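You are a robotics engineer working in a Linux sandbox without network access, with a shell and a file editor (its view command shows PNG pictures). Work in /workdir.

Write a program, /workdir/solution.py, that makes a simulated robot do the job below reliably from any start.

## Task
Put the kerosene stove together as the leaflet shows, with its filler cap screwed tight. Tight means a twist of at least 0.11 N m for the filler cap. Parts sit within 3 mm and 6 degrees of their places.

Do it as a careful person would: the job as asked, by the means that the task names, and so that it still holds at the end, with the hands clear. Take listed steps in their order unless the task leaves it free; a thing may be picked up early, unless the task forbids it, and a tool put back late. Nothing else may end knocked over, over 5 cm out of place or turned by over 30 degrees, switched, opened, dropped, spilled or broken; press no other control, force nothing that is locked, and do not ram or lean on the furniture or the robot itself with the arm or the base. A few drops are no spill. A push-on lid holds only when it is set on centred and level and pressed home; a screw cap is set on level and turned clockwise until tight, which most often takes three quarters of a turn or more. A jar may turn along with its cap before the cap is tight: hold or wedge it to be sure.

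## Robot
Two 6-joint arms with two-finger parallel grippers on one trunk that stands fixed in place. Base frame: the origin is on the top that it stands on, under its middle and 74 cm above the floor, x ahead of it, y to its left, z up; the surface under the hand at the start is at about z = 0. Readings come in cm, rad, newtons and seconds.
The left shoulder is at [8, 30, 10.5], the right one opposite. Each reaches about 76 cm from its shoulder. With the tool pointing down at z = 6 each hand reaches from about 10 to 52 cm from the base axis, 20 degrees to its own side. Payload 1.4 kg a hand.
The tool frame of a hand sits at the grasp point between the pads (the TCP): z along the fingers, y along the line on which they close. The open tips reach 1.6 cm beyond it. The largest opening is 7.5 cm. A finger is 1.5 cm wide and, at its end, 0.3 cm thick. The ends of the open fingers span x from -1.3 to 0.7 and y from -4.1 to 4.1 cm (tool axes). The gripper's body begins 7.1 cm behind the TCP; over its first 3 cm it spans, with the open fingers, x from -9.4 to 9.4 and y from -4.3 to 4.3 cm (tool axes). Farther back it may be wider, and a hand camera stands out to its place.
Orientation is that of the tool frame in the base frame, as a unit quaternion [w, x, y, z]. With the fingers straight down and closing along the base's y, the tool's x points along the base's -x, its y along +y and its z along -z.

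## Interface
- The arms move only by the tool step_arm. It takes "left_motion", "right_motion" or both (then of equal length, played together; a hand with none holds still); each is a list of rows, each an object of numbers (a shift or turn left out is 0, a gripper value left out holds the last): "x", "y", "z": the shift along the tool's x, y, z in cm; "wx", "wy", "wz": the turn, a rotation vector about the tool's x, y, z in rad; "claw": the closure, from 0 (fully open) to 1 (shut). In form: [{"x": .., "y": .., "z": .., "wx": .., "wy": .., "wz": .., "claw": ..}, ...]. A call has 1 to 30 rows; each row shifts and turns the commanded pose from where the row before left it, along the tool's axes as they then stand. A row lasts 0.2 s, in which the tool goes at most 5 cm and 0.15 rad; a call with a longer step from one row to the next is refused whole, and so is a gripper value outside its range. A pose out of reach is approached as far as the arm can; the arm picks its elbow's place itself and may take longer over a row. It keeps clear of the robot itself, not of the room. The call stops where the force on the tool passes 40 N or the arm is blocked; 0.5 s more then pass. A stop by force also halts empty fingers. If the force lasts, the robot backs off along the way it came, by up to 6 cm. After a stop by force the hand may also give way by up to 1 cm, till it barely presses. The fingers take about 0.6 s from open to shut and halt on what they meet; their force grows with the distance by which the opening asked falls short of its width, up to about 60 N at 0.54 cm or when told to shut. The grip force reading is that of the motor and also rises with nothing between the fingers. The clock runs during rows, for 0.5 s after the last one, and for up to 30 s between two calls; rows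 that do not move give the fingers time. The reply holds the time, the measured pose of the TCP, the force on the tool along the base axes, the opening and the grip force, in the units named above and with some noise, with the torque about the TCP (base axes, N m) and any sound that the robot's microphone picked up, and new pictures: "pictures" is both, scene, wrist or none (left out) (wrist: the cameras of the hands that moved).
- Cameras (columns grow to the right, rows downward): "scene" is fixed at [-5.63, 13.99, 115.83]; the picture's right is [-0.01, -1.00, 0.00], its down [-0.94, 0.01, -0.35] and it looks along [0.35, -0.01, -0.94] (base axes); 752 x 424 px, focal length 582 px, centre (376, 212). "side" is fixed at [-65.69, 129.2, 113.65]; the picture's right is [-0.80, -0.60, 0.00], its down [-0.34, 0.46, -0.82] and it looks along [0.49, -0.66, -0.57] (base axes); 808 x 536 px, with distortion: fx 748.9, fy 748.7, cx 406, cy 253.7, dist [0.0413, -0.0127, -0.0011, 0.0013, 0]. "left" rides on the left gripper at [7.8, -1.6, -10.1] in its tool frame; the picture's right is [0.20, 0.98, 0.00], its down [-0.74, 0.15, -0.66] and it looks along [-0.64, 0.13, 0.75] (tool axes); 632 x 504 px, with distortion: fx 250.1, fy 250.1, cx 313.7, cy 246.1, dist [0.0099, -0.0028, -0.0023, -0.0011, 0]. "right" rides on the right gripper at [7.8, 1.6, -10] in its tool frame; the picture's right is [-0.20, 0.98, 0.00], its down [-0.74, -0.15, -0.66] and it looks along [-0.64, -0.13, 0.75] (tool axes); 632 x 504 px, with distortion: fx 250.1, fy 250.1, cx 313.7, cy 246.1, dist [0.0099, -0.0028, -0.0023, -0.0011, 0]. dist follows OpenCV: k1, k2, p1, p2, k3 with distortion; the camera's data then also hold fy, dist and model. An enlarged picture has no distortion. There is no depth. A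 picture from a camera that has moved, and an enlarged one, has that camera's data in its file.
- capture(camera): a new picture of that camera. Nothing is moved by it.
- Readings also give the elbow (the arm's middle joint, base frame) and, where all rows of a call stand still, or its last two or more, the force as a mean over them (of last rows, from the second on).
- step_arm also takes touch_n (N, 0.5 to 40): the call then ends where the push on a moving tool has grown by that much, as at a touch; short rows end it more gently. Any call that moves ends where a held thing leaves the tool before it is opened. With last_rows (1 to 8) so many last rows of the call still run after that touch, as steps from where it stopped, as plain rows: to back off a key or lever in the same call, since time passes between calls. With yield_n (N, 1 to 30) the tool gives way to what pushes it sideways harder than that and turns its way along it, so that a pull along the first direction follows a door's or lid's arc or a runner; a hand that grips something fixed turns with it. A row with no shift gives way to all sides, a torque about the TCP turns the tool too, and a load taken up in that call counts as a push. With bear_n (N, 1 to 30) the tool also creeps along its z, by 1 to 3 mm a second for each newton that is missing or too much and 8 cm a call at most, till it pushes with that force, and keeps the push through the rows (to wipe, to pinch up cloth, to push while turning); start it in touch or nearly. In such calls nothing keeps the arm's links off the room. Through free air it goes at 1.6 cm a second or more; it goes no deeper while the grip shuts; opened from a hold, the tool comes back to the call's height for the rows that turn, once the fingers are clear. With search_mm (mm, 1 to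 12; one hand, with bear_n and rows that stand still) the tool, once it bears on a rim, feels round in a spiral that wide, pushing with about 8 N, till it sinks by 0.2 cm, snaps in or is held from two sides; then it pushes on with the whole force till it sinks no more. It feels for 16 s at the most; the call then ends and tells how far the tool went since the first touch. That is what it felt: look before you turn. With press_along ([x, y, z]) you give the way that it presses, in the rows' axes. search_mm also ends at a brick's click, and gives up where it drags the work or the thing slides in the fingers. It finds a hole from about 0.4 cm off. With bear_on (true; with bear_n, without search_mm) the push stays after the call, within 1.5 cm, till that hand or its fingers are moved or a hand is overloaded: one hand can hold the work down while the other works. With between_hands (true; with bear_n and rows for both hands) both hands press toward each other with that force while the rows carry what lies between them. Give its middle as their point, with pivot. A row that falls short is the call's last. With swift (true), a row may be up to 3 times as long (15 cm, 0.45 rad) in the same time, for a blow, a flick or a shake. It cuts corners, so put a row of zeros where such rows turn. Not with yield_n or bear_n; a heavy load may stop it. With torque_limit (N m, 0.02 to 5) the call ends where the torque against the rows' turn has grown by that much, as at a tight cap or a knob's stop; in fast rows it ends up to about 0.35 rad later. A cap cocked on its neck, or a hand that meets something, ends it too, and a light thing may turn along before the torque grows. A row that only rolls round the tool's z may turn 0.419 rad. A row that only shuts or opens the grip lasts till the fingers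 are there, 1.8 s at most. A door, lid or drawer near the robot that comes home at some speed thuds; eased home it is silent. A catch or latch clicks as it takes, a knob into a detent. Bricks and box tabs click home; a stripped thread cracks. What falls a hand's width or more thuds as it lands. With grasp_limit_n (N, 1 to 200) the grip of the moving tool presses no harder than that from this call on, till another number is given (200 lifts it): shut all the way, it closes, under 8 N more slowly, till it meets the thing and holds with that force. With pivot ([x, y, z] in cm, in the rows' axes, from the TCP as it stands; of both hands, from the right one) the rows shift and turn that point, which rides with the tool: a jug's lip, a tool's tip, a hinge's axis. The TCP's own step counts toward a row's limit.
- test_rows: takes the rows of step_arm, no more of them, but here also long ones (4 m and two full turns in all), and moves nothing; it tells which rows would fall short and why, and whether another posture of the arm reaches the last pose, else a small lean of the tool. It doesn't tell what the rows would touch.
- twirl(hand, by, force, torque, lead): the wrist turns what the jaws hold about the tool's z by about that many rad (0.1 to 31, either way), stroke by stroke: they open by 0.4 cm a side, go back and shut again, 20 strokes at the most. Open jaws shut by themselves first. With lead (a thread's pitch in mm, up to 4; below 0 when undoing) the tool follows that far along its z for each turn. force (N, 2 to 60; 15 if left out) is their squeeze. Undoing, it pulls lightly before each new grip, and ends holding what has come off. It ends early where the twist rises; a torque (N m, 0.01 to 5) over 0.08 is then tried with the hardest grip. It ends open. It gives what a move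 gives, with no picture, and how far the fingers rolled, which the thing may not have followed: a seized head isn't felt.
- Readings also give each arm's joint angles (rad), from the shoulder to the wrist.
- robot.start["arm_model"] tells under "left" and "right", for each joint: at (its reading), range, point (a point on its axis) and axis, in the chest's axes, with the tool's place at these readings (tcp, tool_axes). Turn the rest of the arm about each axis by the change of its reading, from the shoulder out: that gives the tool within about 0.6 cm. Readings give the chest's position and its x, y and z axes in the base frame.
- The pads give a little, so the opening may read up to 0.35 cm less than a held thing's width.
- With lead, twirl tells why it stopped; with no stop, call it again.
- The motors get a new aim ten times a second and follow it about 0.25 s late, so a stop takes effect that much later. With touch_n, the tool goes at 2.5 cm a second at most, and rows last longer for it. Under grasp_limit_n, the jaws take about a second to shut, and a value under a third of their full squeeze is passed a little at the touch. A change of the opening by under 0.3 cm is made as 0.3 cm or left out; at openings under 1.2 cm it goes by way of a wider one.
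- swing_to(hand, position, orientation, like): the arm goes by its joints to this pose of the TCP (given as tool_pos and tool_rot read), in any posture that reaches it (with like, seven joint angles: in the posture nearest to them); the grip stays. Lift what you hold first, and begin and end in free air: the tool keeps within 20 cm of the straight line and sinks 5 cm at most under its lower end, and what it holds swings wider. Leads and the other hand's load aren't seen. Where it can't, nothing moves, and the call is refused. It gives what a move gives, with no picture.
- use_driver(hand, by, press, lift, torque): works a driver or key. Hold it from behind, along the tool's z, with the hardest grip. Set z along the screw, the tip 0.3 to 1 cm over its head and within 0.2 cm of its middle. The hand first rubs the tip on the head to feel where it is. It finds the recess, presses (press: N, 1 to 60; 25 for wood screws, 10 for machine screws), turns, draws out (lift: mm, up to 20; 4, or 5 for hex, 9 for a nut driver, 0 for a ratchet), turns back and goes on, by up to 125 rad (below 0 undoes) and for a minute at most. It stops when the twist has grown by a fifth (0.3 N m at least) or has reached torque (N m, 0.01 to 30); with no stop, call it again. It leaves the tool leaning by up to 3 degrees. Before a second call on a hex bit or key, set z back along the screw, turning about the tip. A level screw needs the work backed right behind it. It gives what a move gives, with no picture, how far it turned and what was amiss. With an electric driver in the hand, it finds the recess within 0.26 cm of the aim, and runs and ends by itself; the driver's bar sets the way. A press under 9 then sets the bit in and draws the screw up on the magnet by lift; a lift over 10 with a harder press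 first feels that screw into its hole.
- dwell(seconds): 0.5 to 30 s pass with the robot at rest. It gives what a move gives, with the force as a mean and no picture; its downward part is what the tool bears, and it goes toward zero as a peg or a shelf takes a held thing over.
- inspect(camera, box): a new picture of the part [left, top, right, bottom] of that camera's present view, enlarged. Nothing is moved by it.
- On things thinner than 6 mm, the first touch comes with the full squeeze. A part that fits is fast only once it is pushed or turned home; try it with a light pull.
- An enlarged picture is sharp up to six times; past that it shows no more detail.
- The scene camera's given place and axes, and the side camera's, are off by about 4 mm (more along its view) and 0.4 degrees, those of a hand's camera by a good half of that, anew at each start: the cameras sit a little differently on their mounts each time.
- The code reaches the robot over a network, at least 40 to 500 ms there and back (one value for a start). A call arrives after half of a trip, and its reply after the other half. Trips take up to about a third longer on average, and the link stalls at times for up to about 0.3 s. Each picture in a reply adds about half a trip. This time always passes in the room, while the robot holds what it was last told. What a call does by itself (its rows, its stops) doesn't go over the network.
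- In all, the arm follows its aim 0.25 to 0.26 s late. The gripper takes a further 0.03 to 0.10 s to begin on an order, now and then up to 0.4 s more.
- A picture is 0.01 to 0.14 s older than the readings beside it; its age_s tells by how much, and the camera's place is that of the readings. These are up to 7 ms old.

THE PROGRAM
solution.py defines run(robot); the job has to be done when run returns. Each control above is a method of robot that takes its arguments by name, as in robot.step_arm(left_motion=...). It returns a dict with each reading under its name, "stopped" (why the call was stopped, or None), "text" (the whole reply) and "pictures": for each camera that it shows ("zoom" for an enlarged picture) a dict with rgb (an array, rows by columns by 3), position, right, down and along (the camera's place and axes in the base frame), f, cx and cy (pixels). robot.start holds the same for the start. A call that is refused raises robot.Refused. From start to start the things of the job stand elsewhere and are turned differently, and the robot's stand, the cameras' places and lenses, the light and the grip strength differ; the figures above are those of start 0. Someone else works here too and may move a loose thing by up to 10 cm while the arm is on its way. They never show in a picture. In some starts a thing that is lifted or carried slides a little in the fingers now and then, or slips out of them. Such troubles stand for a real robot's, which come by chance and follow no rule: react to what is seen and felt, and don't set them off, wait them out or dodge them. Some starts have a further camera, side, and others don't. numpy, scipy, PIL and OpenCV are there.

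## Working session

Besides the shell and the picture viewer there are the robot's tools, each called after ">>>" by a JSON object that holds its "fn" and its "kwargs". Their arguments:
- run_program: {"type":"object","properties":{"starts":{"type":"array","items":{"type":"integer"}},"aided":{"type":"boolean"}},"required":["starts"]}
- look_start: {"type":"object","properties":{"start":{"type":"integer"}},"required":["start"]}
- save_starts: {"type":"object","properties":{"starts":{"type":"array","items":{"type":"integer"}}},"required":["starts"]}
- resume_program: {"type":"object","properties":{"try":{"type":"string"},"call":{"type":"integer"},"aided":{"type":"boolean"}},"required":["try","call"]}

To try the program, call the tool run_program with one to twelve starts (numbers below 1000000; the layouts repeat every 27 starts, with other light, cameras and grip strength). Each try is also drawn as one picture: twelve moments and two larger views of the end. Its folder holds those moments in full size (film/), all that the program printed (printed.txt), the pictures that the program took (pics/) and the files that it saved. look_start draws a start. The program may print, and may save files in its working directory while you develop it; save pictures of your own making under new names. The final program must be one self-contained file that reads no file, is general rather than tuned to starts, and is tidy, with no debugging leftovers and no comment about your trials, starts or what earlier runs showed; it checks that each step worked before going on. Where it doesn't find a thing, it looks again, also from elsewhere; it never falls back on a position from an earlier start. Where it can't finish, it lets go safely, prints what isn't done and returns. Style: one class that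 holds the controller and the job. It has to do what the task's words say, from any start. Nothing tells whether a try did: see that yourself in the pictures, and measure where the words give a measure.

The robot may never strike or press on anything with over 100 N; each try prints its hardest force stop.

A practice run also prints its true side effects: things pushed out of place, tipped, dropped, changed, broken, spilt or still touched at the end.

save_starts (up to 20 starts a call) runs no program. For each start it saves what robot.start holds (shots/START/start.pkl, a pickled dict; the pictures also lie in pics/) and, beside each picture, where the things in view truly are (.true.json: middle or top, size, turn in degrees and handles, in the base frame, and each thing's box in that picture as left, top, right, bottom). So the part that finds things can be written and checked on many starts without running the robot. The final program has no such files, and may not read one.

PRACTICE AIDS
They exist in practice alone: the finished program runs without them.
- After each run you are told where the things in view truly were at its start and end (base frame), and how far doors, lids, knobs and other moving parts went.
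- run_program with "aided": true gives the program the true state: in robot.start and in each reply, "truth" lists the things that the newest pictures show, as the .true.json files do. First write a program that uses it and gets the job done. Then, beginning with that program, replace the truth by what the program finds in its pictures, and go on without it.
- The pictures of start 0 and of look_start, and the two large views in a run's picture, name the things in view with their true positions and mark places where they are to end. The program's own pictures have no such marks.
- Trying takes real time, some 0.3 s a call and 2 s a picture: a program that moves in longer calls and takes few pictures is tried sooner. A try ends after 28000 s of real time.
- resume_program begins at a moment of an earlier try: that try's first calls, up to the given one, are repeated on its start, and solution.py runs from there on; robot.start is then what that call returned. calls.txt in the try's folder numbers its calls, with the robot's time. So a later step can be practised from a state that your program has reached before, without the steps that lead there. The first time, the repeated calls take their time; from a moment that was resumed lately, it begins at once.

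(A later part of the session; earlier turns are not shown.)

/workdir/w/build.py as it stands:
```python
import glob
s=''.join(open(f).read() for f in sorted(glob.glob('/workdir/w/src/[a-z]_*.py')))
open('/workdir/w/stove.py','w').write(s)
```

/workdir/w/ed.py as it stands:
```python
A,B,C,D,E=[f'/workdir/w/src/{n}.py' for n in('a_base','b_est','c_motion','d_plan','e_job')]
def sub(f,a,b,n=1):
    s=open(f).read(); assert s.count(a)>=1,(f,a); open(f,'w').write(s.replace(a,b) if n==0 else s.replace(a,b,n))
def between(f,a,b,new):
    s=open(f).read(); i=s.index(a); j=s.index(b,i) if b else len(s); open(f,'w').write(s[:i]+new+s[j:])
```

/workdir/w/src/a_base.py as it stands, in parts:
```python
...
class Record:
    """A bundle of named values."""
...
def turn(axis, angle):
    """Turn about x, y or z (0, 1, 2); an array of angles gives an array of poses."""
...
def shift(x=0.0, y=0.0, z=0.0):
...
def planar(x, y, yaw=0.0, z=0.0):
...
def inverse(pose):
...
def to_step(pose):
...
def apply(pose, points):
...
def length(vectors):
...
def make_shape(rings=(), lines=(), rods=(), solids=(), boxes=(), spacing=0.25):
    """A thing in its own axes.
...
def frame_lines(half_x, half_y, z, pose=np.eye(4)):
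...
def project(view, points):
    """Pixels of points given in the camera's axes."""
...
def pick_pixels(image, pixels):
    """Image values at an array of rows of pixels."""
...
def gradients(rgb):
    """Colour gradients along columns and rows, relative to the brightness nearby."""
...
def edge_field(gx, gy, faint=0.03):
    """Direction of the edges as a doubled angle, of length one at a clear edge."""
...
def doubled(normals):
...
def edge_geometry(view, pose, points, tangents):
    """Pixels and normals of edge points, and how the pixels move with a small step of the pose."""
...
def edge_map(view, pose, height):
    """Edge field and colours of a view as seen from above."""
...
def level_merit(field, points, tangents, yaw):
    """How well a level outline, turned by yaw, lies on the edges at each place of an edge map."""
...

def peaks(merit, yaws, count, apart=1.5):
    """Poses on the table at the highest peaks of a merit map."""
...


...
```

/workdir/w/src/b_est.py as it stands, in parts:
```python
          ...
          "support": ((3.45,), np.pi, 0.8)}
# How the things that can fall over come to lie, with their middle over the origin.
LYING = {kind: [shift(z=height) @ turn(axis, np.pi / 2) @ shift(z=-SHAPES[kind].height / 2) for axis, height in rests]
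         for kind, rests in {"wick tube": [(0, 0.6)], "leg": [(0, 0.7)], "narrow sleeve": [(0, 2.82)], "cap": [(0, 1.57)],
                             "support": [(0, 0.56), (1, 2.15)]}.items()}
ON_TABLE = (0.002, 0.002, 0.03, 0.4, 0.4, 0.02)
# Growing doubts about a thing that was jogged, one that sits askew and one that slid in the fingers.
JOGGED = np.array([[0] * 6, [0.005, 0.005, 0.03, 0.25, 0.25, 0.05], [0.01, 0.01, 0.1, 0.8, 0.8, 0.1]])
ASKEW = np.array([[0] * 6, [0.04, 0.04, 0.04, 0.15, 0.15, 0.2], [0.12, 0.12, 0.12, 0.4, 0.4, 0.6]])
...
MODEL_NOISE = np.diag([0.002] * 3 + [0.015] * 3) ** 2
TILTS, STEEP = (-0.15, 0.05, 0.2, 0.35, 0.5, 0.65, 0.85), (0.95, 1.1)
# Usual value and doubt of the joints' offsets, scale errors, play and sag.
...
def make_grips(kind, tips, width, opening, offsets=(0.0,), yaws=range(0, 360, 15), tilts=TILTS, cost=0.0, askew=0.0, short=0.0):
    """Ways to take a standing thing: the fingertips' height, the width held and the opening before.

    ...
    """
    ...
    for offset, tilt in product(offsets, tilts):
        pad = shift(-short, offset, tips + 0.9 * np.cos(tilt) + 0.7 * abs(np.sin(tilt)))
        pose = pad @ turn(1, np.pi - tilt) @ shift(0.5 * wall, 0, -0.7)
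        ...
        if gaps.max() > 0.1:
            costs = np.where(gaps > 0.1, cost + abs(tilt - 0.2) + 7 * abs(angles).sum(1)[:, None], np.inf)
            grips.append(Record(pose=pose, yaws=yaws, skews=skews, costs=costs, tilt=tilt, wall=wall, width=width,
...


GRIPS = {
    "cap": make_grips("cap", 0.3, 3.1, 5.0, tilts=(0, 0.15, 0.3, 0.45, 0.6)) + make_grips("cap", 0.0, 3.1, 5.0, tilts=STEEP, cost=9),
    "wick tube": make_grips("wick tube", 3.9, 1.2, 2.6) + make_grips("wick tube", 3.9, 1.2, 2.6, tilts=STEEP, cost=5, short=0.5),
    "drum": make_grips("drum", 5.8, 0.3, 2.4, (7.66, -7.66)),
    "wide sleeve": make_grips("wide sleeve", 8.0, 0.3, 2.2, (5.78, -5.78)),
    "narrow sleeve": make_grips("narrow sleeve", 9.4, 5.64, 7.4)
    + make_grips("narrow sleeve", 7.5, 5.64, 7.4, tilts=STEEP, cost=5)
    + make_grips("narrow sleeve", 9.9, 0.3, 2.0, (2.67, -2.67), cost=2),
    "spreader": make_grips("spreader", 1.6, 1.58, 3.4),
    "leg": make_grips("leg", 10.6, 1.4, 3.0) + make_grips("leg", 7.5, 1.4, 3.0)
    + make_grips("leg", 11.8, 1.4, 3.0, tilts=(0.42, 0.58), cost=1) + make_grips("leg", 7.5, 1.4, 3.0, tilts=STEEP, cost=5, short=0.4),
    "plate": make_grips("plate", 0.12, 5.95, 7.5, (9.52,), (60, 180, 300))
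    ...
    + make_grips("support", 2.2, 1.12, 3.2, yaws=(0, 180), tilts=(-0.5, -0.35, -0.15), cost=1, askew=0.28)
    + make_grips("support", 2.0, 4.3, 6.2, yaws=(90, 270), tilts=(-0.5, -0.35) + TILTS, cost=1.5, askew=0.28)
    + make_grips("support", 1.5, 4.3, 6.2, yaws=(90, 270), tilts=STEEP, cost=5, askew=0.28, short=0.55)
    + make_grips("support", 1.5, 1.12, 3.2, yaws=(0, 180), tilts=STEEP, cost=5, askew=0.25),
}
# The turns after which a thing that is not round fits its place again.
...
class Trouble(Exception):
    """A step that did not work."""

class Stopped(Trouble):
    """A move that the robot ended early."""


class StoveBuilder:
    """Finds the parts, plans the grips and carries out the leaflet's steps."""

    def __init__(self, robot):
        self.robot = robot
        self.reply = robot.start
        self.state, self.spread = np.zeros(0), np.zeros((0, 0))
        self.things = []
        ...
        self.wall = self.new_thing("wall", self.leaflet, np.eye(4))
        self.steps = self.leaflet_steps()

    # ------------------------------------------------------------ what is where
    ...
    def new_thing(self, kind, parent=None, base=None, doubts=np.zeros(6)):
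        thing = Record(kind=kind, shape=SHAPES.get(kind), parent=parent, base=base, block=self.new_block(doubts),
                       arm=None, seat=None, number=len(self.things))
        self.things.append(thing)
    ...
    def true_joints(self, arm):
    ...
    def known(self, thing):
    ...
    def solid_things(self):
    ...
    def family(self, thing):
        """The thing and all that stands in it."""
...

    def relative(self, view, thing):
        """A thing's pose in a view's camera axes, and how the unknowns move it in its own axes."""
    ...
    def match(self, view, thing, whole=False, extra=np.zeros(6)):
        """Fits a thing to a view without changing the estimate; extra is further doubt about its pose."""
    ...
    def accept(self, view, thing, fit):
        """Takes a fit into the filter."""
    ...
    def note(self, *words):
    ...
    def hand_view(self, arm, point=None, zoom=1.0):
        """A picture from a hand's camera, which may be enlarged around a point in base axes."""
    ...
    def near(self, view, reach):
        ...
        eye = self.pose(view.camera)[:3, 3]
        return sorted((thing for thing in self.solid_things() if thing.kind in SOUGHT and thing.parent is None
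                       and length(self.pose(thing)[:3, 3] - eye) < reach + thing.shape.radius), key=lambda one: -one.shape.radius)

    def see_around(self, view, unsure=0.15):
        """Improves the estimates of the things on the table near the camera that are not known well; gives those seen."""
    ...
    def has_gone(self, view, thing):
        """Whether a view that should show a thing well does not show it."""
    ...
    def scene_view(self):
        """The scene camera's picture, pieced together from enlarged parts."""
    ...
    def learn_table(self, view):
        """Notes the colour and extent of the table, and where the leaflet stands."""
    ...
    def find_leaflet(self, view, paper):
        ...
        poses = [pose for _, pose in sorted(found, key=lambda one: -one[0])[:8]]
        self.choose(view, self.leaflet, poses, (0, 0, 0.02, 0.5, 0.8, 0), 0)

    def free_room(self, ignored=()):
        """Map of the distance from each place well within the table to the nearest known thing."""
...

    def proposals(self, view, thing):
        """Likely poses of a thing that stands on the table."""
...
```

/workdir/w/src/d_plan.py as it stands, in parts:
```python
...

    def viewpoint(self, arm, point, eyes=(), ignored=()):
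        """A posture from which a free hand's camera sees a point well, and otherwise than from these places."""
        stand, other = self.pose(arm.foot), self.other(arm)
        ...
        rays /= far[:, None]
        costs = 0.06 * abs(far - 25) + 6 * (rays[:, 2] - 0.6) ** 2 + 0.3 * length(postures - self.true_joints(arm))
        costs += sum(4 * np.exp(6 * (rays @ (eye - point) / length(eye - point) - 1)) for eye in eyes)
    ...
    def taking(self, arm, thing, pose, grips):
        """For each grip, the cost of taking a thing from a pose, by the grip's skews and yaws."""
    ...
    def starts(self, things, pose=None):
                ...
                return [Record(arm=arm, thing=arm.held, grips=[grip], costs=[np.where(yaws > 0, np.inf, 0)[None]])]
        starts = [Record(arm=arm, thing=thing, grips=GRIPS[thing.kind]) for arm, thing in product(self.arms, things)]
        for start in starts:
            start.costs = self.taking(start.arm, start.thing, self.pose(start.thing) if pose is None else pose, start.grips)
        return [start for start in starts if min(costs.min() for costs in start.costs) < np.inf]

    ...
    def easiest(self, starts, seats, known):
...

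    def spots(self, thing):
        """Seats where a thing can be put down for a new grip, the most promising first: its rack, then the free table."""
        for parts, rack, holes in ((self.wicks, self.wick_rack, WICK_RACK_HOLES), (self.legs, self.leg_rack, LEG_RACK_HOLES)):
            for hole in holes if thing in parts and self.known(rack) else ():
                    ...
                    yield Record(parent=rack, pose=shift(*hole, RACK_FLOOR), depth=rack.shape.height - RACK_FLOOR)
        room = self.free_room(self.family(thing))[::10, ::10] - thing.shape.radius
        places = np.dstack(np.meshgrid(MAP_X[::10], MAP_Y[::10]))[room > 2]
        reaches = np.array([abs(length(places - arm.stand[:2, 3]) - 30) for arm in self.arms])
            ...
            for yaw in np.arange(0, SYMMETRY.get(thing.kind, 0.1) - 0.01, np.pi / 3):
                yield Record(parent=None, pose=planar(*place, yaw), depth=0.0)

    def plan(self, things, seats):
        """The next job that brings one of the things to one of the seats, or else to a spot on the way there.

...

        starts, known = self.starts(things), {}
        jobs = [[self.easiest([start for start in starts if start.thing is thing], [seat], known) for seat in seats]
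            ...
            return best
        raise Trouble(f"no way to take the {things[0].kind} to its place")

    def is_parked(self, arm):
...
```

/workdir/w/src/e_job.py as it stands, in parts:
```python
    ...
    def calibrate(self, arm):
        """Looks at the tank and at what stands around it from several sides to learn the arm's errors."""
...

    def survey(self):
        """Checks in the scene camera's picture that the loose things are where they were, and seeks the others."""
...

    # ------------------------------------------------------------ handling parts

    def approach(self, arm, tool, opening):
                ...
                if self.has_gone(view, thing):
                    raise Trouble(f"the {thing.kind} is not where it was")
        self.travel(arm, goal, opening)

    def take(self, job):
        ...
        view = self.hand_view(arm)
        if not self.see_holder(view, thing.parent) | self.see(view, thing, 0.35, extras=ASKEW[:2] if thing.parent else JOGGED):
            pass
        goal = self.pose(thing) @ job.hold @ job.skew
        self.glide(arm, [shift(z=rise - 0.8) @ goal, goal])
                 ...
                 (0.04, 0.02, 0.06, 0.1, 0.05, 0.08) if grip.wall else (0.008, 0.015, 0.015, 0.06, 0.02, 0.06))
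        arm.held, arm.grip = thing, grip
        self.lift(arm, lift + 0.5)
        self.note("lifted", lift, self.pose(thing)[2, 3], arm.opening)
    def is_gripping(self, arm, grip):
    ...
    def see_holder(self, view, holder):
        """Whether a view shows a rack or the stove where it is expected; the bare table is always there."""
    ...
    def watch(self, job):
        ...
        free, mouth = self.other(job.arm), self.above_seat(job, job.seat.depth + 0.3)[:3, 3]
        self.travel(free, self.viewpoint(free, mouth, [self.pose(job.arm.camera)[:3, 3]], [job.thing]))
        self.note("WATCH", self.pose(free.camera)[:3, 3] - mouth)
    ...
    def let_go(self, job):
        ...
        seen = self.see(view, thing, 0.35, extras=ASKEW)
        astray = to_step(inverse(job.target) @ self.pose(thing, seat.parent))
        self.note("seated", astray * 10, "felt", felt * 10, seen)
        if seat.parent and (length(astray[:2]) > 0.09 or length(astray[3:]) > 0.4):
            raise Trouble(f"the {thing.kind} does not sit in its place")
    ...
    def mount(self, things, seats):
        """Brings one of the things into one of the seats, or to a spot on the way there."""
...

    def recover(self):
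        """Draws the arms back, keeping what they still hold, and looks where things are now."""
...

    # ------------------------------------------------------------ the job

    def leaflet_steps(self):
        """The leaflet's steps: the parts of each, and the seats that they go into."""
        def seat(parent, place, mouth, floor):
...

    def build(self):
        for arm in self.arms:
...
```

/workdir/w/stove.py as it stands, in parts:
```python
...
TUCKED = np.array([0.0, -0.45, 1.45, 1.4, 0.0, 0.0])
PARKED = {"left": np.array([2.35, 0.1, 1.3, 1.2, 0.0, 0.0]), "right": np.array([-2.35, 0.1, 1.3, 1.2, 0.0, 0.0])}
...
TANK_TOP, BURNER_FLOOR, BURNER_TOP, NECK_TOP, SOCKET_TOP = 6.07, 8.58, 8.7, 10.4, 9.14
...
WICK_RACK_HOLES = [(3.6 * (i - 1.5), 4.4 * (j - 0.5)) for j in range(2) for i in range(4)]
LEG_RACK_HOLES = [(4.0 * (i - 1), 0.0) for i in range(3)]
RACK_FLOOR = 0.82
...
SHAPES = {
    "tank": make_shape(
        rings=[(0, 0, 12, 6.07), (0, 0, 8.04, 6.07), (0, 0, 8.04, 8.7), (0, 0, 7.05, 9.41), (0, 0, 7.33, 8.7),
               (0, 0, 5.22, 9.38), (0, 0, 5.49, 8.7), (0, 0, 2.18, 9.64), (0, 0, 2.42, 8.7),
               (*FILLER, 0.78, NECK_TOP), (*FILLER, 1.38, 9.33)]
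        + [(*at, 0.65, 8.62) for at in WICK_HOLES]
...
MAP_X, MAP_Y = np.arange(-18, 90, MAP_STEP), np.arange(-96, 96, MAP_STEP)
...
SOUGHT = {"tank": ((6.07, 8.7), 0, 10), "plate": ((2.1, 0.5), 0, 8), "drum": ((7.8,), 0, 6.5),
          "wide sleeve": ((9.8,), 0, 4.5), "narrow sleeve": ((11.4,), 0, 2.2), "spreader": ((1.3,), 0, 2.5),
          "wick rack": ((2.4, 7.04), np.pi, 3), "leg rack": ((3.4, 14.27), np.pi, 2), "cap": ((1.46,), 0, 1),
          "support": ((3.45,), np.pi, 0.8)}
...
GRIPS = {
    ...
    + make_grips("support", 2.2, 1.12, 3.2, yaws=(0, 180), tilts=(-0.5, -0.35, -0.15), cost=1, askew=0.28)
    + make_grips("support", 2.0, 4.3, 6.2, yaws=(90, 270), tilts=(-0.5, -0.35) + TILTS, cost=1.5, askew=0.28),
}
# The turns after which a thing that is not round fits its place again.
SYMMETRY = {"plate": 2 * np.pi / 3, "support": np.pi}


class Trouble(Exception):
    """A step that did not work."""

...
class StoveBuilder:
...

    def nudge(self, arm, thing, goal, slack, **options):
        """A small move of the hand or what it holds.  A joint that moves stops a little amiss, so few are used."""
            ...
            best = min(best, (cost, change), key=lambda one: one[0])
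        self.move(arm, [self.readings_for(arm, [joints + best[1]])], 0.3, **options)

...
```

```bash
cd /workdir/w && cat > e1.py <<'EOF'
from ed import *
between(B,'# How the things that can fall over','ON_TABLE =','''# How the things that can fall over come to lie, with their middle over the origin.
LYING = {kind: shift(z=height) @ turn(0, np.pi / 2) @ shift(z=-SHAPES[kind].height / 2)
         for kind, height in {"wick tube": 0.6, "leg": 0.7, "narrow sleeve": 2.82, "support": 0.56}.items()}
# The height and radius of the flat tops on which a fallen thing may stay.
FLOORS = {"tank": (TANK_TOP, 12), "plate": (0.5, 12), "wick rack": (2.4, 8), "leg rack": (3.4, 6)}
FALLEN = (0.02, 0.02, 0.06, 0.4, 0.4, 0.1)
''')
sub(B,'''class Stopped(Trouble):
    """A move that the robot ended early."""
''','''class Stopped(Trouble):
    """A move that the robot ended early."""


class Missing(Trouble):
    """A thing that does not show where it is expected."""

    def __init__(self, thing):
        super().__init__(f"the {thing.kind} is not where it was")
        self.thing = thing
''')
sub(B,'arm=None, seat=None, number=len(self.things))','arm=None, seat=None, last=np.zeros(3), failures=0)')
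sub(B,'''    def relative(self, view, thing):''','''    def root(self, thing):
        """The thing that stands on the table and carries this one."""
        return thing if thing.parent is None else self.root(thing.parent)

    def lose(self, thing):
        """Forgets a thing's pose, but not the place near which it was."""
        if self.known(thing):
            thing.last = self.pose(thing)[:3, 3]
        thing.parent = thing.base = thing.seat = None

    def relative(self, view, thing):''')
sub(B,'''        return sorted((thing for thing in self.solid_things() if thing.kind in SOUGHT and thing.parent is None
                       and length(self.pose(thing)[:3, 3] - eye) < reach + thing.shape.radius), key=lambda one: -one.shape.radius)''',
'''        return sorted((thing for thing in self.loose if thing.parent is None and self.known(thing)
                       and length(self.pose(thing)[:3, 3] - eye) < reach + thing.shape.radius), key=lambda one: -one.shape.radius)''')
sub(B,'''        self.steps = self.leaflet_steps()
''','''        self.loose = [thing for thing in self.things if thing.kind in SOUGHT or thing.kind in LYING]
        self.steps = self.leaflet_steps()
''')
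between(B,'    def proposals(self, view, thing):',None,'''    def family_edges(self, thing):
        """Edge points and their directions of a thing and all that stands in it, in its axes, and the large parts' heights."""
        self.put(thing, None, np.eye(4))
        members = [(member.shape, self.pose(member)) for member in self.family(thing)]
        thing.base = None
        return (np.vstack([apply(pose, shape.points) for shape, pose in members]),
                np.vstack([shape.tangents @ pose[:3, :3].T for shape, pose in members]),
                [pose[2, 3] + shape.height for shape, pose in members[1:] if shape.radius > 5])

    def standing(self, view, thing):
        """Likely poses of a thing that stands on the table."""
        levels, period, room = SOUGHT[thing.kind]
        points, tangents, tops = self.family_edges(thing)
        layers = []
        for level in [*levels, *tops]:
            chosen = np.flatnonzero((abs(points[:, 2] - level) < 0.06) & (abs(tangents[:, 2]) < 0.1))
            chosen = chosen[::len(chosen) // 80 + 1]
            if len(chosen):
                field, rgb = edge_map(view, self.pose(view.camera), level)
                layers.append((field, points[chosen], tangents[chosen]))
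        merit, yaws = turning_merit(layers, np.arange(0, period or 0.001, 0.45 / thing.shape.radius))
        if thing.kind == "support":
            red = cv2.blur(rgb[..., 0].astype(np.float32), (3, 3)) + 1
            merit *= 1 - red / cv2.morphologyEx(red, cv2.MORPH_CLOSE, np.ones((17, 17), np.uint8))
        poses = peaks(merit * (self.free_room() > room), yaws, 12)
        if thing in (self.tank, self.plate):
            return (best_turn(view, self.pose(view.camera), pose, points, tangents) for pose in poses[:3])
        return poses

    def lying(self, view, thing):
        """Likely poses of a thing that lies on the table or on the flat top of another one."""
        rest = LYING[thing.kind]
        low, high = apply(rest, thing.shape.hull).min(0), apply(rest, thing.shape.hull).max(0)
        frame = make_shape(lines=frame_lines(*high[:2], 0), spacing=0.4)
        floors = [(0.0, self.free_room() > 0.2, 8)]
        for other in self.solid_things():
            if other.kind in FLOORS:
                x, y, z = self.pose(other)[:3, 3]
                floors.append((z + FLOORS[other.kind][0], np.hypot(MAP_X - x, MAP_Y[:, None] - y) < FLOORS[other.kind][1], 2))
        poses = []
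        for height, within, count in floors:
            field = edge_map(view, self.pose(view.camera), height + (low[2] + high[2]) / 2)[0]
            merit, yaws = turning_merit([(field, frame.points, frame.tangents)], np.arange(0, np.pi, 0.45 / frame.radius))
            poses += [shift(z=height) @ pose @ turn(2, end) @ rest for pose in peaks(merit * within, yaws, count) for end in (0, np.pi)]
        return poses

    def choose(self, view, thing, places, least):
        """Takes the one of these places (parent, pose, doubts) at which a thing fits the view best, if well enough."""
        best = Record(merit=-1.0)
        for parent, pose, doubts in places:
            self.put(thing, parent, pose, doubts)
            fit = self.match(view, thing, whole=True)
            fit.place, fit.merit = (parent, pose, doubts), fit.share * min(1, 2.5 * fit.shown) * (1 - 0.1 * (doubts is FALLEN))
            best = max(best, fit, key=lambda one: one.merit)
            if doubts is ON_TABLE and (best.merit > 0.75 or (best.merit > 0.6 and best.merit > 2 * fit.merit)):
                break
        self.note("  choose", thing.kind, best.merit)
        if best.merit <= least:
            thing.parent = thing.base = None
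            return False
        self.put(thing, *best.place)
        self.accept(view, thing, best)
        return True

    def find(self, view, thing):
        """Seeks a thing in a view: standing on the table, in one of its holes, or fallen over."""
        def places():
            if thing.kind in SOUGHT:
                yield from ((None, pose, ON_TABLE) for pose in self.standing(view, thing))
            yield from ((hole.parent, hole.pose, ASKEW[1]) for hole in self.free_holes(thing))
            if thing.kind in LYING:
                yield from ((None, pose, FALLEN) for pose in self.lying(view, thing))

        return self.choose(view, thing, places(), 0.33 if thing.shape.radius > 5 else 0.5)

    def free_holes(self, thing):
        """The empty holes of the rack that a thing belongs in."""
        for parts, rack, holes in ((self.wicks, self.wick_rack, WICK_RACK_HOLES), (self.legs, self.leg_rack, LEG_RACK_HOLES)):
            for hole in holes if thing in parts and self.known(rack) else ():
                if all(length(self.pose(part, rack)[:2, 3] - hole) > 1 for part in self.family(rack)[1:] if part is not thing):
                    yield Record(parent=rack, pose=shift(*hole, RACK_FLOOR), depth=rack.shape.height - RACK_FLOOR)
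''')
sub(B,'self.choose(view, self.leaflet, poses, (0, 0, 0.02, 0.5, 0.8, 0), 0)','self.choose(view, self.leaflet, [(None, pose, (0, 0, 0.02, 0.5, 0.8, 0)) for pose in poses], 0)')
sub(A,'''def peaks(merit, yaws, count, apart=1.5):''','''def turning_merit(layers, turns):
    """Maps of the best merit of level outlines (field, points, tangents) over these turns, and of that turn."""
    best, yaws = np.zeros((2, len(MAP_Y), len(MAP_X)), np.float32)
    for yaw in turns:
        merit = sum(level_merit(*layer, yaw) for layer in layers) / len(layers)
        yaws[merit > best] = yaw
        best = np.maximum(best, merit)
    return best, yaws


def best_turn(view, camera, pose, points, tangents):
    """Turns the pose of a round thing until its holes and sockets lie on edges."""
    seen = inverse(camera) @ pose
    pixels = project(view, apply(seen, points))
    low, high = np.maximum(pixels.min(0) - 20, 0).astype(int), np.maximum(pixels.max(0) + 20, 20).astype(int)
    low = np.minimum(low, np.array(view.rgb.shape[1::-1]) - 20)
    field = cv2.GaussianBlur(edge_field(*gradients(view.rgb[low[1]:high[1], low[0]:high[0]])), (0, 0), 1)

    def merit(yaw):
        pixels, normals, _ = edge_geometry(view, seen @ turn(2, yaw), points[::2], tangents[::2])
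        return (pick_pixels(field, (pixels - low)[None])[0] * doubled(normals)).sum()

    return pose @ turn(2, max(np.radians(np.arange(-180, 180, 1.5)), key=merit))


def peaks(merit, yaws, count, apart=1.5):''')
between(D,'        for parts, rack, holes in ((self.wicks','        room = self.free_room(self.family(thing))','''        yield from self.free_holes(thing)
        if thing in self.wicks + self.legs:
            return
''')
sub(C,'def nudge(self, arm, thing, goal, slack, **options):','def nudge(self, arm, thing, goal, slack, pace=0.3, **options):')
sub(C,'[joints + best[1]])], 0.3, **options)','[joints + best[1]])], pace, **options)')
sub(E,'''        if not self.see_holder(view, thing.parent) | self.see(view, thing, 0.35, extras=ASKEW[:2] if thing.parent else JOGGED):
            pass
''','''        holder_shows = self.see_holder(view, thing.parent)
        if not self.see(view, thing, 0.35, extras=ASKEW[:2] if thing.parent else JOGGED):
            raise Missing(thing if holder_shows else self.root(thing))
''')
sub(E,'''                    raise Trouble(f"the {thing.kind} is not where it was")
        self.travel(arm, goal, opening)''','''                    raise Missing(thing)
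        self.travel(arm, goal, opening)''')
EOF
python3 e1.py && python3 build.py && grep -n "\.number" src/*.py; cat sim.py | head -60; cat t21.py | head -30
```

```text
"""A stand-in robot for dry runs: ideal joints, blank pictures."""
from dbg import *
class Fake:
    class Refused(Exception): pass
    def __init__(s,b,start):
        s.b=b; s.start=start; s.T={h:tool_pose(shift(*SHOULDER[h]),PARKED[h]) for h in PARKED}; s.w={h:7.5 for h in PARKED}; s.t=0; s.width=1
    def r(s):
        out={'t':s.t,'stopped':None,'text':''}
        for h in s.T:
            q=solve_joints(shift(*SHOULDER[h]),s.T[h]); g=-1 if h=='left' else 1
            out[h+'_joint angles']=[g*q[0],q[1],0,q[2],q[3],g*q[4]+np.pi/2,g*q[5]]; out[h+'_grip_width']=s.w[h]; out[h+'_force']=[0,0,0]; out[h+'_finger_force']=0; out[h+'_wrist_torque']=[0,0,0]
        return out
    def step_arm(s,**k):
        for h in s.T:
            rows=k.get(h+'_motion',[]); assert len(rows)<=30
            if 'torque_limit' in k and rows:
                s.n=getattr(s,'n',0)+1
                if s.n>2: return dict(s.r(),stopped='the torque grew')
            for r in rows:
                st=np.array([r.get(x,0) for x in ('wx','wy','wz','x','y','z')],float); assert length(st[:3])<=.15 and length(st[3:])<=5
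                s.T[h]=s.T[h]@to_pose(st); s.t+=.2
                if 'claw' in r: s.w[h]=7.5*(1-r['claw']) if r['claw']<1 else s.width
        s.t+=.8; return s.r()
    def swing_to(s,hand,position,orientation,like=None):
        s.T[hand]=read_tool({hand+'_tool_pos':position,hand+'_tool_rot':orientation},hand); return s.r()
    def twirl(s,**k): return s.r()
    def capture(s,camera): return {'pictures':{camera:s.start['pictures'][camera]}}
    def inspect(s,camera,box): return {'pictures':{'zoom':s.start['pictures'][camera]}}
from dbg import *
def load_layout(s):
    b=pickle.load(open(f'/workdir/w/lay/{s}.pkl','rb'))
    for a in b.arms: a.joints=PARKED[a.side].copy(); a.body.shape=arm_shape(a.stand,a.joints)
    return b
def parked(b,x): x.joints=PARKED[x.side].copy(); x.body.shape=arm_shape(x.stand,x.joints)
if __name__=='__main__':
  for s in map(int,sys.argv[1:]):
    b=load_layout(s); t0=time.time(); out=[]; tr=0
    for things,seats in b.steps:
        things=list(things); seats=list(seats); o=things[0].kind[:4]+':'; n=0
        while things:
            n+=1
            try:
                if n>12: raise Trouble('loop')
                p=b.plan(things,seats)
                o+=' %s%.0f(%.1f)%s'%(p.arm.side[0],p.cost,p.grip.tilt,'' if p.seat in seats else '>' if p.seat.parent is None else '>R')+('s' if abs(p.skew-np.eye(4)).max()>.01 else ''); a=p.arm; t1=time.time()
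                for x in b.arms:
                    if x is not a: parked(b,x)
                try:
                    P=b.pose(p.thing); q=b.posture(a,shift(z=b.rise(p.thing,p.grip))@P@p.hold@p.skew); b.route(a,q,p.grip.opening)
                    a.joints=b.posture(a,shift(z=b.free_height(p.thing,P)+.3)@P@p.hold@p.skew); a.joints=a.joints-(b.true_joints(a)-a.joints)
                    b.put(p.thing,a.hand,inverse(p.hold)); a.held=p.thing
                    T=b.pose(p.seat.parent)@p.target
                    b.route(a,raised(b.pose(a.foot),b.posture(a,shift(z=p.seat.depth+1.5)@T@p.hold),max(0,b.free_height(p.thing,T)-p.seat.depth-1.5)),p.grip.width)
                except Trouble as e: o+='NOWAY'+('h' if a.held else 'e')
                T=b.pose(p.seat.parent)@p.target; a.held=None; a.joints=b.posture(a,shift(z=b.rise(p.thing,p.grip))@T@p.hold); tr+=time.time()-t1
            except Trouble:
                p=Record(thing=things[0],seat=seats[0],target=seats[0].pose); o+=' NONE'
            b.put(p.thing,p.seat.parent,p.target)
```

```bash
cd /workdir/w && cat > e2.py <<'EOF'
from ed import *
sub(B,'floors = [(0.0, self.free_room() > 0.2, 8)]','floors = [(0.0, self.free_room([thing]) > 0.2, 8)]')
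between(B,'    def find(self, view, thing):',None,'''    def find(self, view, thing):
        """Seeks a thing in a view: standing on the table, in its rack, in a seat that it was over, or fallen over."""
        seats = [seat for seat in self.free_seats(thing) if thing is not self.cap
                 and length((self.pose(seat.parent) @ seat.pose)[:2, 3] - thing.last[:2]) < 2]
        places = [(seat.parent, seat.pose, ASKEW[1]) for seat in seats + self.free_holes(thing)]
        if thing.kind in SOUGHT:
            places += [(None, pose, ON_TABLE) for pose in self.standing(view, thing)]
        if thing.kind in LYING and thing.last.any():
            places += [(None, pose, FALLEN) for pose in self.lying(view, thing)]
        found = self.choose(view, thing, places, 0.33 if thing.shape.radius > 5 else 0.5)
        thing.seat = next((seat for seat in seats if thing.base is seat.pose and self.sits(thing, seat.pose)), None)
        return found

    def sits(self, thing, place):
        """Whether a thing is upright and at a place given in its parent's axes."""
        astray = to_step(inverse(place) @ self.pose(thing, thing.parent))
        return length(astray[:2]) < 0.09 and length(astray[3:]) < 0.4

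    def free_seats(self, thing):
        """The empty seats of the leaflet's step that a thing belongs to."""
        return [seat for parts, seats in self.steps for seat in seats
                if thing in parts and self.known(seat.parent) and all(part.seat is not seat for part in parts)]

    def free_holes(self, thing):
        """The empty holes of the rack that a thing belongs in."""
        racks = (self.wicks, self.wick_rack, WICK_RACK_HOLES), (self.legs, self.leg_rack, LEG_RACK_HOLES)
        return [Record(parent=rack, pose=shift(*hole, RACK_FLOOR), depth=rack.shape.height - RACK_FLOOR)
                for parts, rack, holes in racks for hole in holes if thing in parts and self.known(rack)
                and all(length(self.pose(part, rack)[:2, 3] - hole) > 1 for part in self.family(rack)[1:])]
''')
sub(B,'return (best_turn(view, self.pose(view.camera), pose, points, tangents) for pose in poses[:3])','return [best_turn(view, self.pose(view.camera), pose, points, tangents) for pose in poses[:3]]')
between(D,'    def spots(self, thing):','        places = np.dstack','''    def spots(self, things):
        """Seats where one of the things can be put down for a new grip, the most promising first: the rack, then the free table."""
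        thing = things[0]
        yield from self.free_holes(thing)
        room = self.free_room(things if len(things) == 1 else ())[::10, ::10] - thing.shape.radius
''')
between(D,'        starts, known = self.starts(things), {}','        raise Trouble(f"no way to take','''        held = [arm.held for arm in self.arms if arm.held]
        things = held or things
        starts, known = self.starts(things), {}
        jobs = [[self.easiest([start for start in starts if start.thing is thing], [seat], known) for seat in seats]
                for thing in things]
        pairs = zip(*linear_sum_assignment([[min(job.cost, 20) for job in row] for row in jobs]))
        direct = [jobs[i][j] for i, j in pairs if jobs[i][j].cost < np.inf]
        best = min(direct, key=rank) if direct and not (held and held[0].failures > 1) else Record(cost=np.inf)
        if best.cost < 10:
            return best
        for count, spot in enumerate(self.spots(things)):
            job = self.easiest(starts, [spot], known)
            if job.cost < best.cost:
                onward = self.easiest(self.starts([job.thing], self.pose(spot.parent) @ spot.pose), seats, known).cost
                job.cost += min(onward, 40 if held else np.inf) + (2 if spot.parent else 4 if job.thing.kind in SOUGHT else 16)
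                best = min(best, job, key=lambda one: one.cost)
            if count > 8 and best.cost < np.inf:
                break
        if best.cost < np.inf:
            return best
''')
sub(D,'def viewpoint(self, arm, point, eyes=(), ignored=()):','def viewpoint(self, arm, point, steep, eyes=(), ignored=()):')
sub(D,'''sees a point well, and otherwise than from these places."""''','''sees a point well, so steeply, and otherwise than from these places."""''')
sub(D,'6 * (rays[:, 2] - 0.6) ** 2','6 * (rays[:, 2] - steep) ** 2')
sub(E,'self.viewpoint(free, mouth, [','self.viewpoint(free, mouth, 0.6, [')
between(E,'    def survey(self):','    # ------------------------------------------------------------ handling','''    def survey(self, suspect=None):
        """Checks in the scene camera's picture that the loose things are where they were, and seeks the others."""
        view = self.scene_view()
        if self.table is None:
            self.learn_table(view)
        for thing in filter(self.known, self.loose):
            if thing is suspect:
                gone = not self.see(view, thing, 0.5, shown=0.2, whole=True, extras=JOGGED[:2])
            else:
                gone = thing.parent is None and self.has_gone(view, thing)
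            if gone:
                self.lose(thing)
        for thing in self.loose:
            if thing.base is None:
                self.find(view, thing)
                self.note("  find", thing.kind, self.known(thing) and to_step(self.pose(thing)))

    def seek(self, thing):
        """Looks for a thing with the free hands' cameras, from where it last was outwards; tells whether it was found."""
        stations = [thing.last * (1, 1, 0)] * bool(thing.last.any()) + list(product((14, 32, 50), range(-50, 51, 20), (0,)))
        for point in sorted(np.array(stations, float), key=lambda station: length(station - thing.last)):
            arm = min(self.arms, key=lambda one: (bool(one.held), length(one.stand[:3, 3] - point)))
            with suppress(Trouble):
                if not self.other(arm).held:
                    self.park(self.other(arm))
                self.travel(arm, self.viewpoint(arm, point, 1.1))
                view = self.hand_view(arm)
                self.see_around(view)
                self.note("SEEK", thing.kind, point)
                if self.find(view, thing):
                    return True
        return False

''')
sub(E,'''        arm.held, arm.grip = thing, grip
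''','''        arm.held, arm.grip, thing.failures = thing, grip, 0
''')
sub(E,'''        astray = to_step(inverse(job.target) @ self.pose(thing, seat.parent))
        self.note("seated", astray * 10, "felt", felt * 10, seen)
        if seat.parent and (length(astray[:2]) > 0.09 or length(astray[3:]) > 0.4):''','''        self.note("seated", to_step(inverse(job.target) @ self.pose(thing, seat.parent)) * 10, "felt", felt * 10, seen)
        if seat.parent and not self.sits(thing, job.target):''')
between(E,'    def recover(self):','    # ------------------------------------------------------------ the job','''    def withdraw(self, arm):
        """Takes an arm out of the way; one that holds a part stays over the table."""
        aside = np.r_[0.35 * PARKED[arm.side][0], TUCKED[1:]] if arm.held else PARKED[arm.side]
        for _ in range(3):
            with suppress(Trouble):
                self.lift(arm, 4)
            with suppress(Trouble):
                return self.travel(arm, aside + self.offsets(arm))

    def recover(self, trouble):
        """Draws the arms back, keeping what they still hold, and looks where things are now."""
        for arm in self.arms:
            if self.is_parked(arm):
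                continue
            self.hand_view(arm)
            arm.shunned.append(self.true_joints(arm))
            if arm.held and ("left the tool" in str(trouble) or not self.is_gripping(arm, arm.grip)):
                self.lose(arm.held)
                arm.held = None
            if arm.held:
                arm.held.failures += 1
            else:
                with suppress(Trouble):
                    self.set_fingers(arm, arm.opening + 1.2)
            self.withdraw(arm)
        self.survey(trouble.thing if isinstance(trouble, Missing) else None)

''')
between(E,'    def build(self):',None,'''    def prepare(self):
        """Finds the things and learns the arms' errors."""
        for arm in self.arms:
            self.unfold(arm)
        self.survey()
        for arm in self.arms:
            with suppress(Trouble):
                self.calibrate(arm)
            self.park(arm)
        if not all(map(self.known, self.things)):
            self.survey()
        for thing in self.loose:
            if thing.base is None:
                self.seek(thing)

    def complete(self, parts, seats):
        """Carries out one of the leaflet's steps, and mends what goes wrong in it."""
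        for _ in range(2 * len(parts) + 9):
            for thing in map(self.root, [seats[0].parent, *parts]):
                if not self.known(thing) and not self.seek(thing):
                    raise Trouble(f"the {thing.kind} is nowhere to be seen")
            things = [part for part in parts if part.seat is None]
            if not things:
                return
            try:
                self.mount(things, self.free_seats(things[0]))
            except Trouble as trouble:
                self.note("TROUBLE", trouble)
                self.recover(trouble)
        raise Trouble(f"the {parts[0].kind} could not be put in place")

    def finish(self):
        """Puts down what is still held, parks the arms and tells what is not done."""
        for arm in self.arms:
            for _ in range(3):
                with suppress(Trouble):
                    if arm.held:
                        arm.shunned.append(self.true_joints(arm))
                        self.mount([arm.held], [])
            if not arm.held and not self.is_parked(arm):
                self.withdraw(arm)
        undone = [part.kind for parts, _ in self.steps for part in parts if part.seat is None]
        print("Not in place: " + ", ".join(undone) if undone else "The stove is put together.")

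    def build(self):
        try:
            self.prepare()
            for parts, seats in self.steps:
                self.complete(parts, seats)
        except Trouble as trouble:
            print(f"Stopped, as {trouble}.")
        finally:
            self.finish()


def run(robot):
    StoveBuilder(robot).build()
''')
sub(B,'''        """The thing that stands on the table and carries this one."""
        return thing if thing.parent is None else self.root(thing.parent)''','''        """The thing that carries this one and itself stands on the table or is held."""
        return self.root(thing.parent) if thing.parent in self.loose else thing''')
EOF
python3 e2.py && python3 build.py && cat solution_dev.py && (time python3 t20.py 0 5 13 16 2>&1 | grep -v "^\[" )
```

```text
import sys,time,traceback; sys.path.insert(0,'/workdir/w')
from stove import *
from px import Proxy
np.set_printoptions(suppress=True,linewidth=200)
def run(robot):
    so=sys.stdout; sys.stdout=open('log.txt','w')
    import shutil; shutil.copy('/workdir/w/stove.py','stove_used.py')
    b=StoveBuilder(Proxy(robot))
    try: b.build()
    except Exception: traceback.print_exc(file=sys.stdout); so.write('EXCEPTION\n')
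    finally: print('cpu',time.process_time()); sys.stdout.flush(); sys.stdout=so
0 4s tank 86; plat 91; drum 46/44; wide 53/21; narr 78; spre 88; wick 57/39; leg  71/44; cap 84; supp 74/66; supp 66/62; supp 69/62
5 4s tank 90; plat 88; drum 50/26; wide 87; narr 87; spre 98; wick 65/44; leg  62/36; cap 85; supp 78/74; supp 74/73; supp 74/0
13 4s tank 90; plat 87; drum 53/29; wide 60/34; narr 82; spre 85; wick 67/50; leg  74/49; cap 77; supp 75/73; supp 73/72; supp 72/0
16 4s tank 90; plat 80; drum 51/27; wide 87; narr 78; spre 93; wick 60/47; leg  76; cap 83; supp 78/73; supp 80/73; supp 74/0
real	0m19.232s
user	0m27.603s
sys	0m0.626s
```

```bash
cd /workdir/w && (python3 t20.py 1 2 3 4 6 7 8 9 10 11 12 14 2>&1 | grep -v "^\[" > /tmp/a.txt &  python3 t20.py 15 17 18 19 20 21 22 23 24 25 26 2>&1 | grep -v "^\[" > /tmp/b.txt; wait; cat /tmp/a.txt /tmp/b.txt | cut -c1-170); cat > t50.py <<'EOF'
from t21 import *
r=np.random.default_rng(1)
for s in map(int,sys.argv[1:]):
  for k in (1,6,4,8):
    out=[]
    for trial in range(5):
        b=load_layout(s); b.note=lambda *a:None
        for things,seats in b.steps[:k]:
            for t,se in zip(things,seats): b.put(t,se.parent,se.pose); t.seat=se
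        things,seats=b.steps[k]; t=things[0]
        for x,se in zip(things[1:],seats[1:]): b.put(x,se.parent,se.pose); x.seat=se
        o=b.pose(t)[:2,3]; b.lose(t); room=b.free_room()
        while True:
            p=o+r.normal(0,8,2); i,j=int((p[1]-MAP_Y[0])/MAP_STEP),int((p[0]-MAP_X[0])/MAP_STEP)
            if room[i,j]>t.shape.height/2: break
        b.put(t,None,planar(*p,r.uniform(0,6.28))@LYING[t.kind],FALLEN)
        try:
            j=b.plan([t],seats[:1]); z=(b.pose(t)@j.hold@j.skew)
            out.append('%s%.0f t%.2f w%.1f z%.1f%s'%(j.arm.side[0],j.cost,j.grip.tilt,j.grip.width,z[2,3],'' if j.seat in seats else '>' if j.seat.parent is None else '>R'))
        except Trouble: out.append('NONE@%.0f,%.0f'%tuple(p))
    print(s,t.kind[:6],' | '.join(out),flush=True)
EOF
time python3 t50.py 0 5
```

```text
1 8s tank 87; plat 83; drum 47/22; wide 69/29; narr 89; spre 82; wick 49/38; leg  72/10; cap 81; supp 77/70; supp 70/67; supp 67/0
2 8s tank 89; plat 81; drum 52/50; wide 57/53; narr 90; spre 95; wick 56/40; leg  77; cap 74/22; supp 76; supp 79; supp 84
3 9s tank 77; plat 86; drum 48/22; wide 46/24; narr 85; spre 87; wick 55/45; leg  69/45; cap 83; supp 80; supp 87/44; supp 87/44
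4 11s tank 78; plat 84; drum 47/21; wide 51/27; narr 92; spre 81; wick 58/44; leg  70/69; cap 87; supp 81/72; supp 77; supp 72/54
6 7s tank 90; plat 88; drum 51/33; wide 65/34; narr 83; spre 87; wick 64/50; leg  77; cap 82; supp 76/72; supp 77/72; supp 72/46
7 8s tank 86; plat 75; drum 52/26; wide 58/55; narr 90; spre 84; wick 58/45; leg  78; cap 67/0; supp 81/74; supp 81/73; supp 74/73
8 7s tank 87; plat 90; drum 54/20; wide 87; narr 83; spre 95; wick 65/44; leg  72/44; cap 79; supp 82; supp 81; supp 81/0
9 8s tank 83; plat 82; drum 50/24; wide 53/32; narr 74/38; spre 89; wick 85/58; leg  67/49; cap 86; supp 92; supp 80/0; supp 92/0
10 9s tank 70/14; plat 87; drum 49/26; wide 56/30; narr 79; spre 68/0; wick 64/47; leg  83; cap 88; supp 77/34; supp 78/36; supp 73/35
11 5s tank 83; plat 82; drum 49/45; wide 61/28; narr 87; spre 86; wick 65/50; leg  66/46; cap 88; supp 79/70; supp 70/0; supp 85/0
12 4s tank 81; plat 87; drum 50/20; wide 61/29; narr 83; spre 94; wick 68/49; leg  77; cap 86; supp 79; supp 75/72; supp 79
14 4s tank 81; plat 82; drum 50/25; wide 54/53; narr 90; spre 67/0; wick 60/48; leg  77; cap 77; supp 81; supp 83; supp 71/44
15 9s tank 84; plat 88; drum 52/29; wide 45/30; narr 83; spre 84; wick 55/43; leg  73/46; cap 66/0; supp 95/70; supp 76/70; supp 70/0
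17 10s tank 84; plat 89; drum 44/22; wide 55/24; narr 93; spre 88; wick 54/42; leg  72/46; cap 71/23; supp 81/73; supp 82/73; supp 73/34
18 9s tank 77; plat 83; drum 51/22; wide 51/30; narr 90; spre 80; wick 60/47; leg  65/46; cap 87; supp 75; supp 80; supp 73/71
19 10s tank 82; plat 87; drum 51/35; wide 75; narr 89; spre 90; wick 60/46; leg  68/45; cap 91/66; supp 81; supp 69/0; supp 72/0
20 10s tank MISSED 14/12; plat 92; drum MISSED 31/16; wide MISSED 26/20; narr MISSED 42/22; spre MISSED 34/25; wick MISSED 20/15; leg  71/44; cap MISSED 39/34; supp 77; s
21 6s tank 77; plat 94; drum 92; wide 93; narr 84; spre 93; wick 71/49; leg  82; cap 91; supp 75/69; supp 70/0; supp 89/0
22 6s tank 88; plat 86; drum 54/22; wide 55/32; narr 86; spre 80; wick 53/37; leg  71/46; cap 78; supp 85/70; supp 70/69; supp 69/0
23 8s tank 71/14; plat 91; drum 94; wide 91; narr 91; spre 88; wick 56/40; leg  70/50; cap 73/35; supp 77; supp 77; supp 91
24 8s tank 88; plat 91; drum 56/47; wide 57/30; narr 88; spre 91; wick 61/47; leg  71/50; cap 69/25; supp 81; supp 76; supp 71/29
Traceback (most recent call last):
  File "/workdir/w/t20.py", line 4, in <module>
    b,v=survey_builder(s); t0=time.time()
        ~~~~~~~~~~~~~~^^^
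  File "/workdir/w/dbg.py", line 27, in survey_builder
    L=pickle.load(open(f'/workdir/runs/008_start{s}/log.pkl','rb')); q={h:np.array([0,-1.1,1,-.3,0,0]) for h in PARKED}
                  ~~~~^^^^^^^^^^^^^^^^^^^^^^^^^^^^^^^^^^^^^^^^^^^^
FileNotFoundError: [Errno 2] No such file or directory: '/workdir/runs/008_start25/log.pkl'
0 wick t NONE@49,-26 | NONE@37,-21 | NONE@22,-23 | NONE@30,-24 | r10 t0.95 w1.2 z1.7
0 leg NONE@8,52 | l26 t0.95 w1.4 z1.7>R | l26 t0.95 w1.4 z1.6>R | NONE@1,62 | NONE@15,9
0 narrow r11 t0.95 w5.6 z3.3 | NONE@22,4 | NONE@16,15 | NONE@8,10 | NONE@-1,11
0 suppor NONE@12,25 | NONE@25,33 | NONE@18,18 | NONE@27,31 | NONE@14,30
5 wick t NONE@24,-69 | NONE@29,-61 | NONE@15,-77 | NONE@11,-63 | NONE@20,-80
5 leg NONE@11,-6 | NONE@15,-14 | NONE@13,-9 | NONE@6,-12 | NONE@13,-12
5 narrow NONE@47,-35 | NONE@47,-47 | NONE@51,-21 | r4 t0.85 w5.6 z3.3 | NONE@38,-43
5 suppor NONE@13,5 | NONE@36,2 | NONE@11,3 | l19 t0.95 w4.3 z1.7> | NONE@14,6
real	0m22.397s
user	0m22.475s
sys	0m0.096s
```

```bash
cd /workdir/w && cat > e3.py <<'EOF'
from ed import *
sub(B,'TILTS, STEEP = (-0.15, 0.05, 0.2, 0.35, 0.5, 0.65, 0.85), (0.95, 1.1)','TILTS, STEEP = (-0.15, 0.05, 0.2, 0.35, 0.5, 0.65, 0.85), (-1.5, -1.25, -1.0, -0.8, 1.05, 1.2, 1.35, 1.55)')
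sub(B,'pad = shift(-short, offset,','pad = shift(-short * np.sign(tilt), offset,')
sub(B,'cost + abs(tilt - 0.2) +','cost + min(abs(tilt - 0.2), 0.7) +')
between(B,'GRIPS = {','    "drum": make_grips','''GRIPS = {
    "cap": make_grips("cap", 0.3, 3.1, 5.0, tilts=(0, 0.15, 0.3, 0.45, 0.6)),
    "wick tube": make_grips("wick tube", 3.9, 1.2, 2.6),
''')
sub(B,'''    + make_grips("narrow sleeve", 7.5, 5.64, 7.4, tilts=STEEP, cost=5)
''','')
sub(B,' + make_grips("leg", 7.5, 1.4, 3.0, tilts=STEEP, cost=5, short=0.4),',',')
sub(B,'''cost=1.5, askew=0.28)
    + make_grips("support", 1.5, 4.3, 6.2, yaws=(90, 270), tilts=STEEP, cost=5, askew=0.28, short=0.55)
    + make_grips("support", 1.5, 1.12, 3.2, yaws=(0, 180), tilts=STEEP, cost=5, askew=0.25),
}''','''cost=1.5, askew=0.28),
}
LYING_GRIPS = {
    "wick tube": make_grips("wick tube", 3.7, 1.2, 2.8, tilts=STEEP, short=0.55),
    "narrow sleeve": make_grips("narrow sleeve", 8.0, 5.64, 7.4, tilts=STEEP),
    "leg": make_grips("leg", 7.5, 1.4, 3.0, tilts=STEEP, short=0.45),
    "support": make_grips("support", 1.6, 4.3, 6.2, yaws=(90, 270), tilts=STEEP, short=0.55),
}''')
between(D,'        starts = [Record(arm=arm, thing=thing, grips=GRIPS','        return [start for start in starts if min','''        starts = []
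        for arm, thing in product(self.arms, things):
            at = self.pose(thing) if pose is None else pose
            grips = LYING_GRIPS[thing.kind] if thing.kind in LYING and at[2, 2] < 0.5 else GRIPS[thing.kind]
            starts.append(Record(arm=arm, thing=thing, grips=grips, costs=self.taking(arm, thing, at, grips)))
''')
sub(D,'''                yield Record(parent=None, pose=planar(*place, yaw), depth=0.0)
''','''                yield Record(parent=None, pose=planar(*place, yaw), depth=0.0)
            for yaw in np.arange(8) * np.pi / 4 if thing.kind in LYING and thing.last.any() else ():
                yield Record(parent=None, pose=planar(*place, yaw) @ LYING[thing.kind], depth=0.0)
''')
sub(D,'''                job.cost += min(onward, 40 if held else np.inf) + (2 if spot.parent else 4 if job.thing.kind in SOUGHT else 16)
''','''                wobbly = spot.pose[2, 2] > 0.5 and job.thing.kind not in SOUGHT
                job.cost += min(onward, 40 if held else np.inf) + (2 if spot.parent else 16 if wobbly else 4)
''')
sub(D,'if count > 8 and best.cost < np.inf:','if count > 8 and best.cost < 20 + count / 4:')
sub(D,'[::10, ::10] - thing.shape.radius','[::10, ::10] - thing.shape.radius - 0.5 * thing.shape.height * thing.last.any()')
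EOF
python3 e3.py && python3 build.py && time python3 t50.py 0 7 12
```

```text
0 wick t r25 t-1.50 w1.2 z1.8> | NONE@37,-21 | r7 t1.55 w1.2 z1.8 | r8 t1.55 w1.2 z1.8 | r6 t-0.80 w1.2 z1.7
0 leg l14 t1.55 w1.4 z1.8> | l14 t-1.50 w1.4 z1.8> | l14 t1.55 w1.4 z1.8> | l14 t-1.50 w1.4 z1.8> | NONE@15,9
0 narrow r6 t1.05 w5.6 z3.3 | NONE@22,4 | r14 t1.55 w5.6 z3.5> | l12 t-0.80 w5.6 z3.3> | NONE@-1,11
0 suppor NONE@12,25 | NONE@25,33 | NONE@18,18 | NONE@27,31 | NONE@14,30
7 wick t r19 t1.35 w1.2 z1.8 | r19 t1.55 w1.2 z1.8 | r26 t1.55 w1.2 z1.8> | r26 t-1.50 w1.2 z1.8> | r6 t-0.80 w1.2 z1.7
7 leg l6 t1.55 w1.4 z1.8 | r10 t1.35 w1.4 z1.8>R | l6 t1.55 w1.4 z1.8 | NONE@18,-14 | l15 t1.55 w1.4 z1.8
7 narrow r24 t-1.50 w5.6 z3.5> | NONE@17,-33 | r15 t1.05 w5.6 z3.4 | r12 t-1.00 w5.6 z3.4> | r4 t1.05 w5.6 z3.4
7 suppor l26 t1.55 w4.3 z1.8> | l26 t1.55 w4.3 z1.8> | l26 t1.55 w4.3 z1.8> | l26 t1.55 w4.3 z1.8> | l26 t1.55 w4.3 z1.8>
12 wick t r20 t-1.00 w1.2 z1.7>R | NONE@12,-18 | l17 t-1.50 w1.2 z1.8> | r17 t1.55 w1.2 z1.8 | l6 t-0.80 w1.2 z1.7
12 leg l11 t-1.00 w1.4 z1.7>R | l10 t1.20 w1.4 z1.8>R | l11 t-1.00 w1.4 z1.7>R | l20 t1.35 w1.4 z1.8>R | l11 t1.35 w1.4 z1.8>R
12 narrow l4 t1.05 w5.6 z3.4 | l4 t1.05 w5.6 z3.4 | l11 t1.35 w5.6 z3.5> | l4 t1.05 w5.6 z3.4 | NONE@17,29
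12 suppor NONE@16,40 | l25 t1.55 w4.3 z1.8> | l17 t1.05 w4.3 z1.7 | l18 t1.05 w4.3 z1.7 | NONE@13,43
real	0m34.566s
user	0m34.523s
sys	0m0.132s
```

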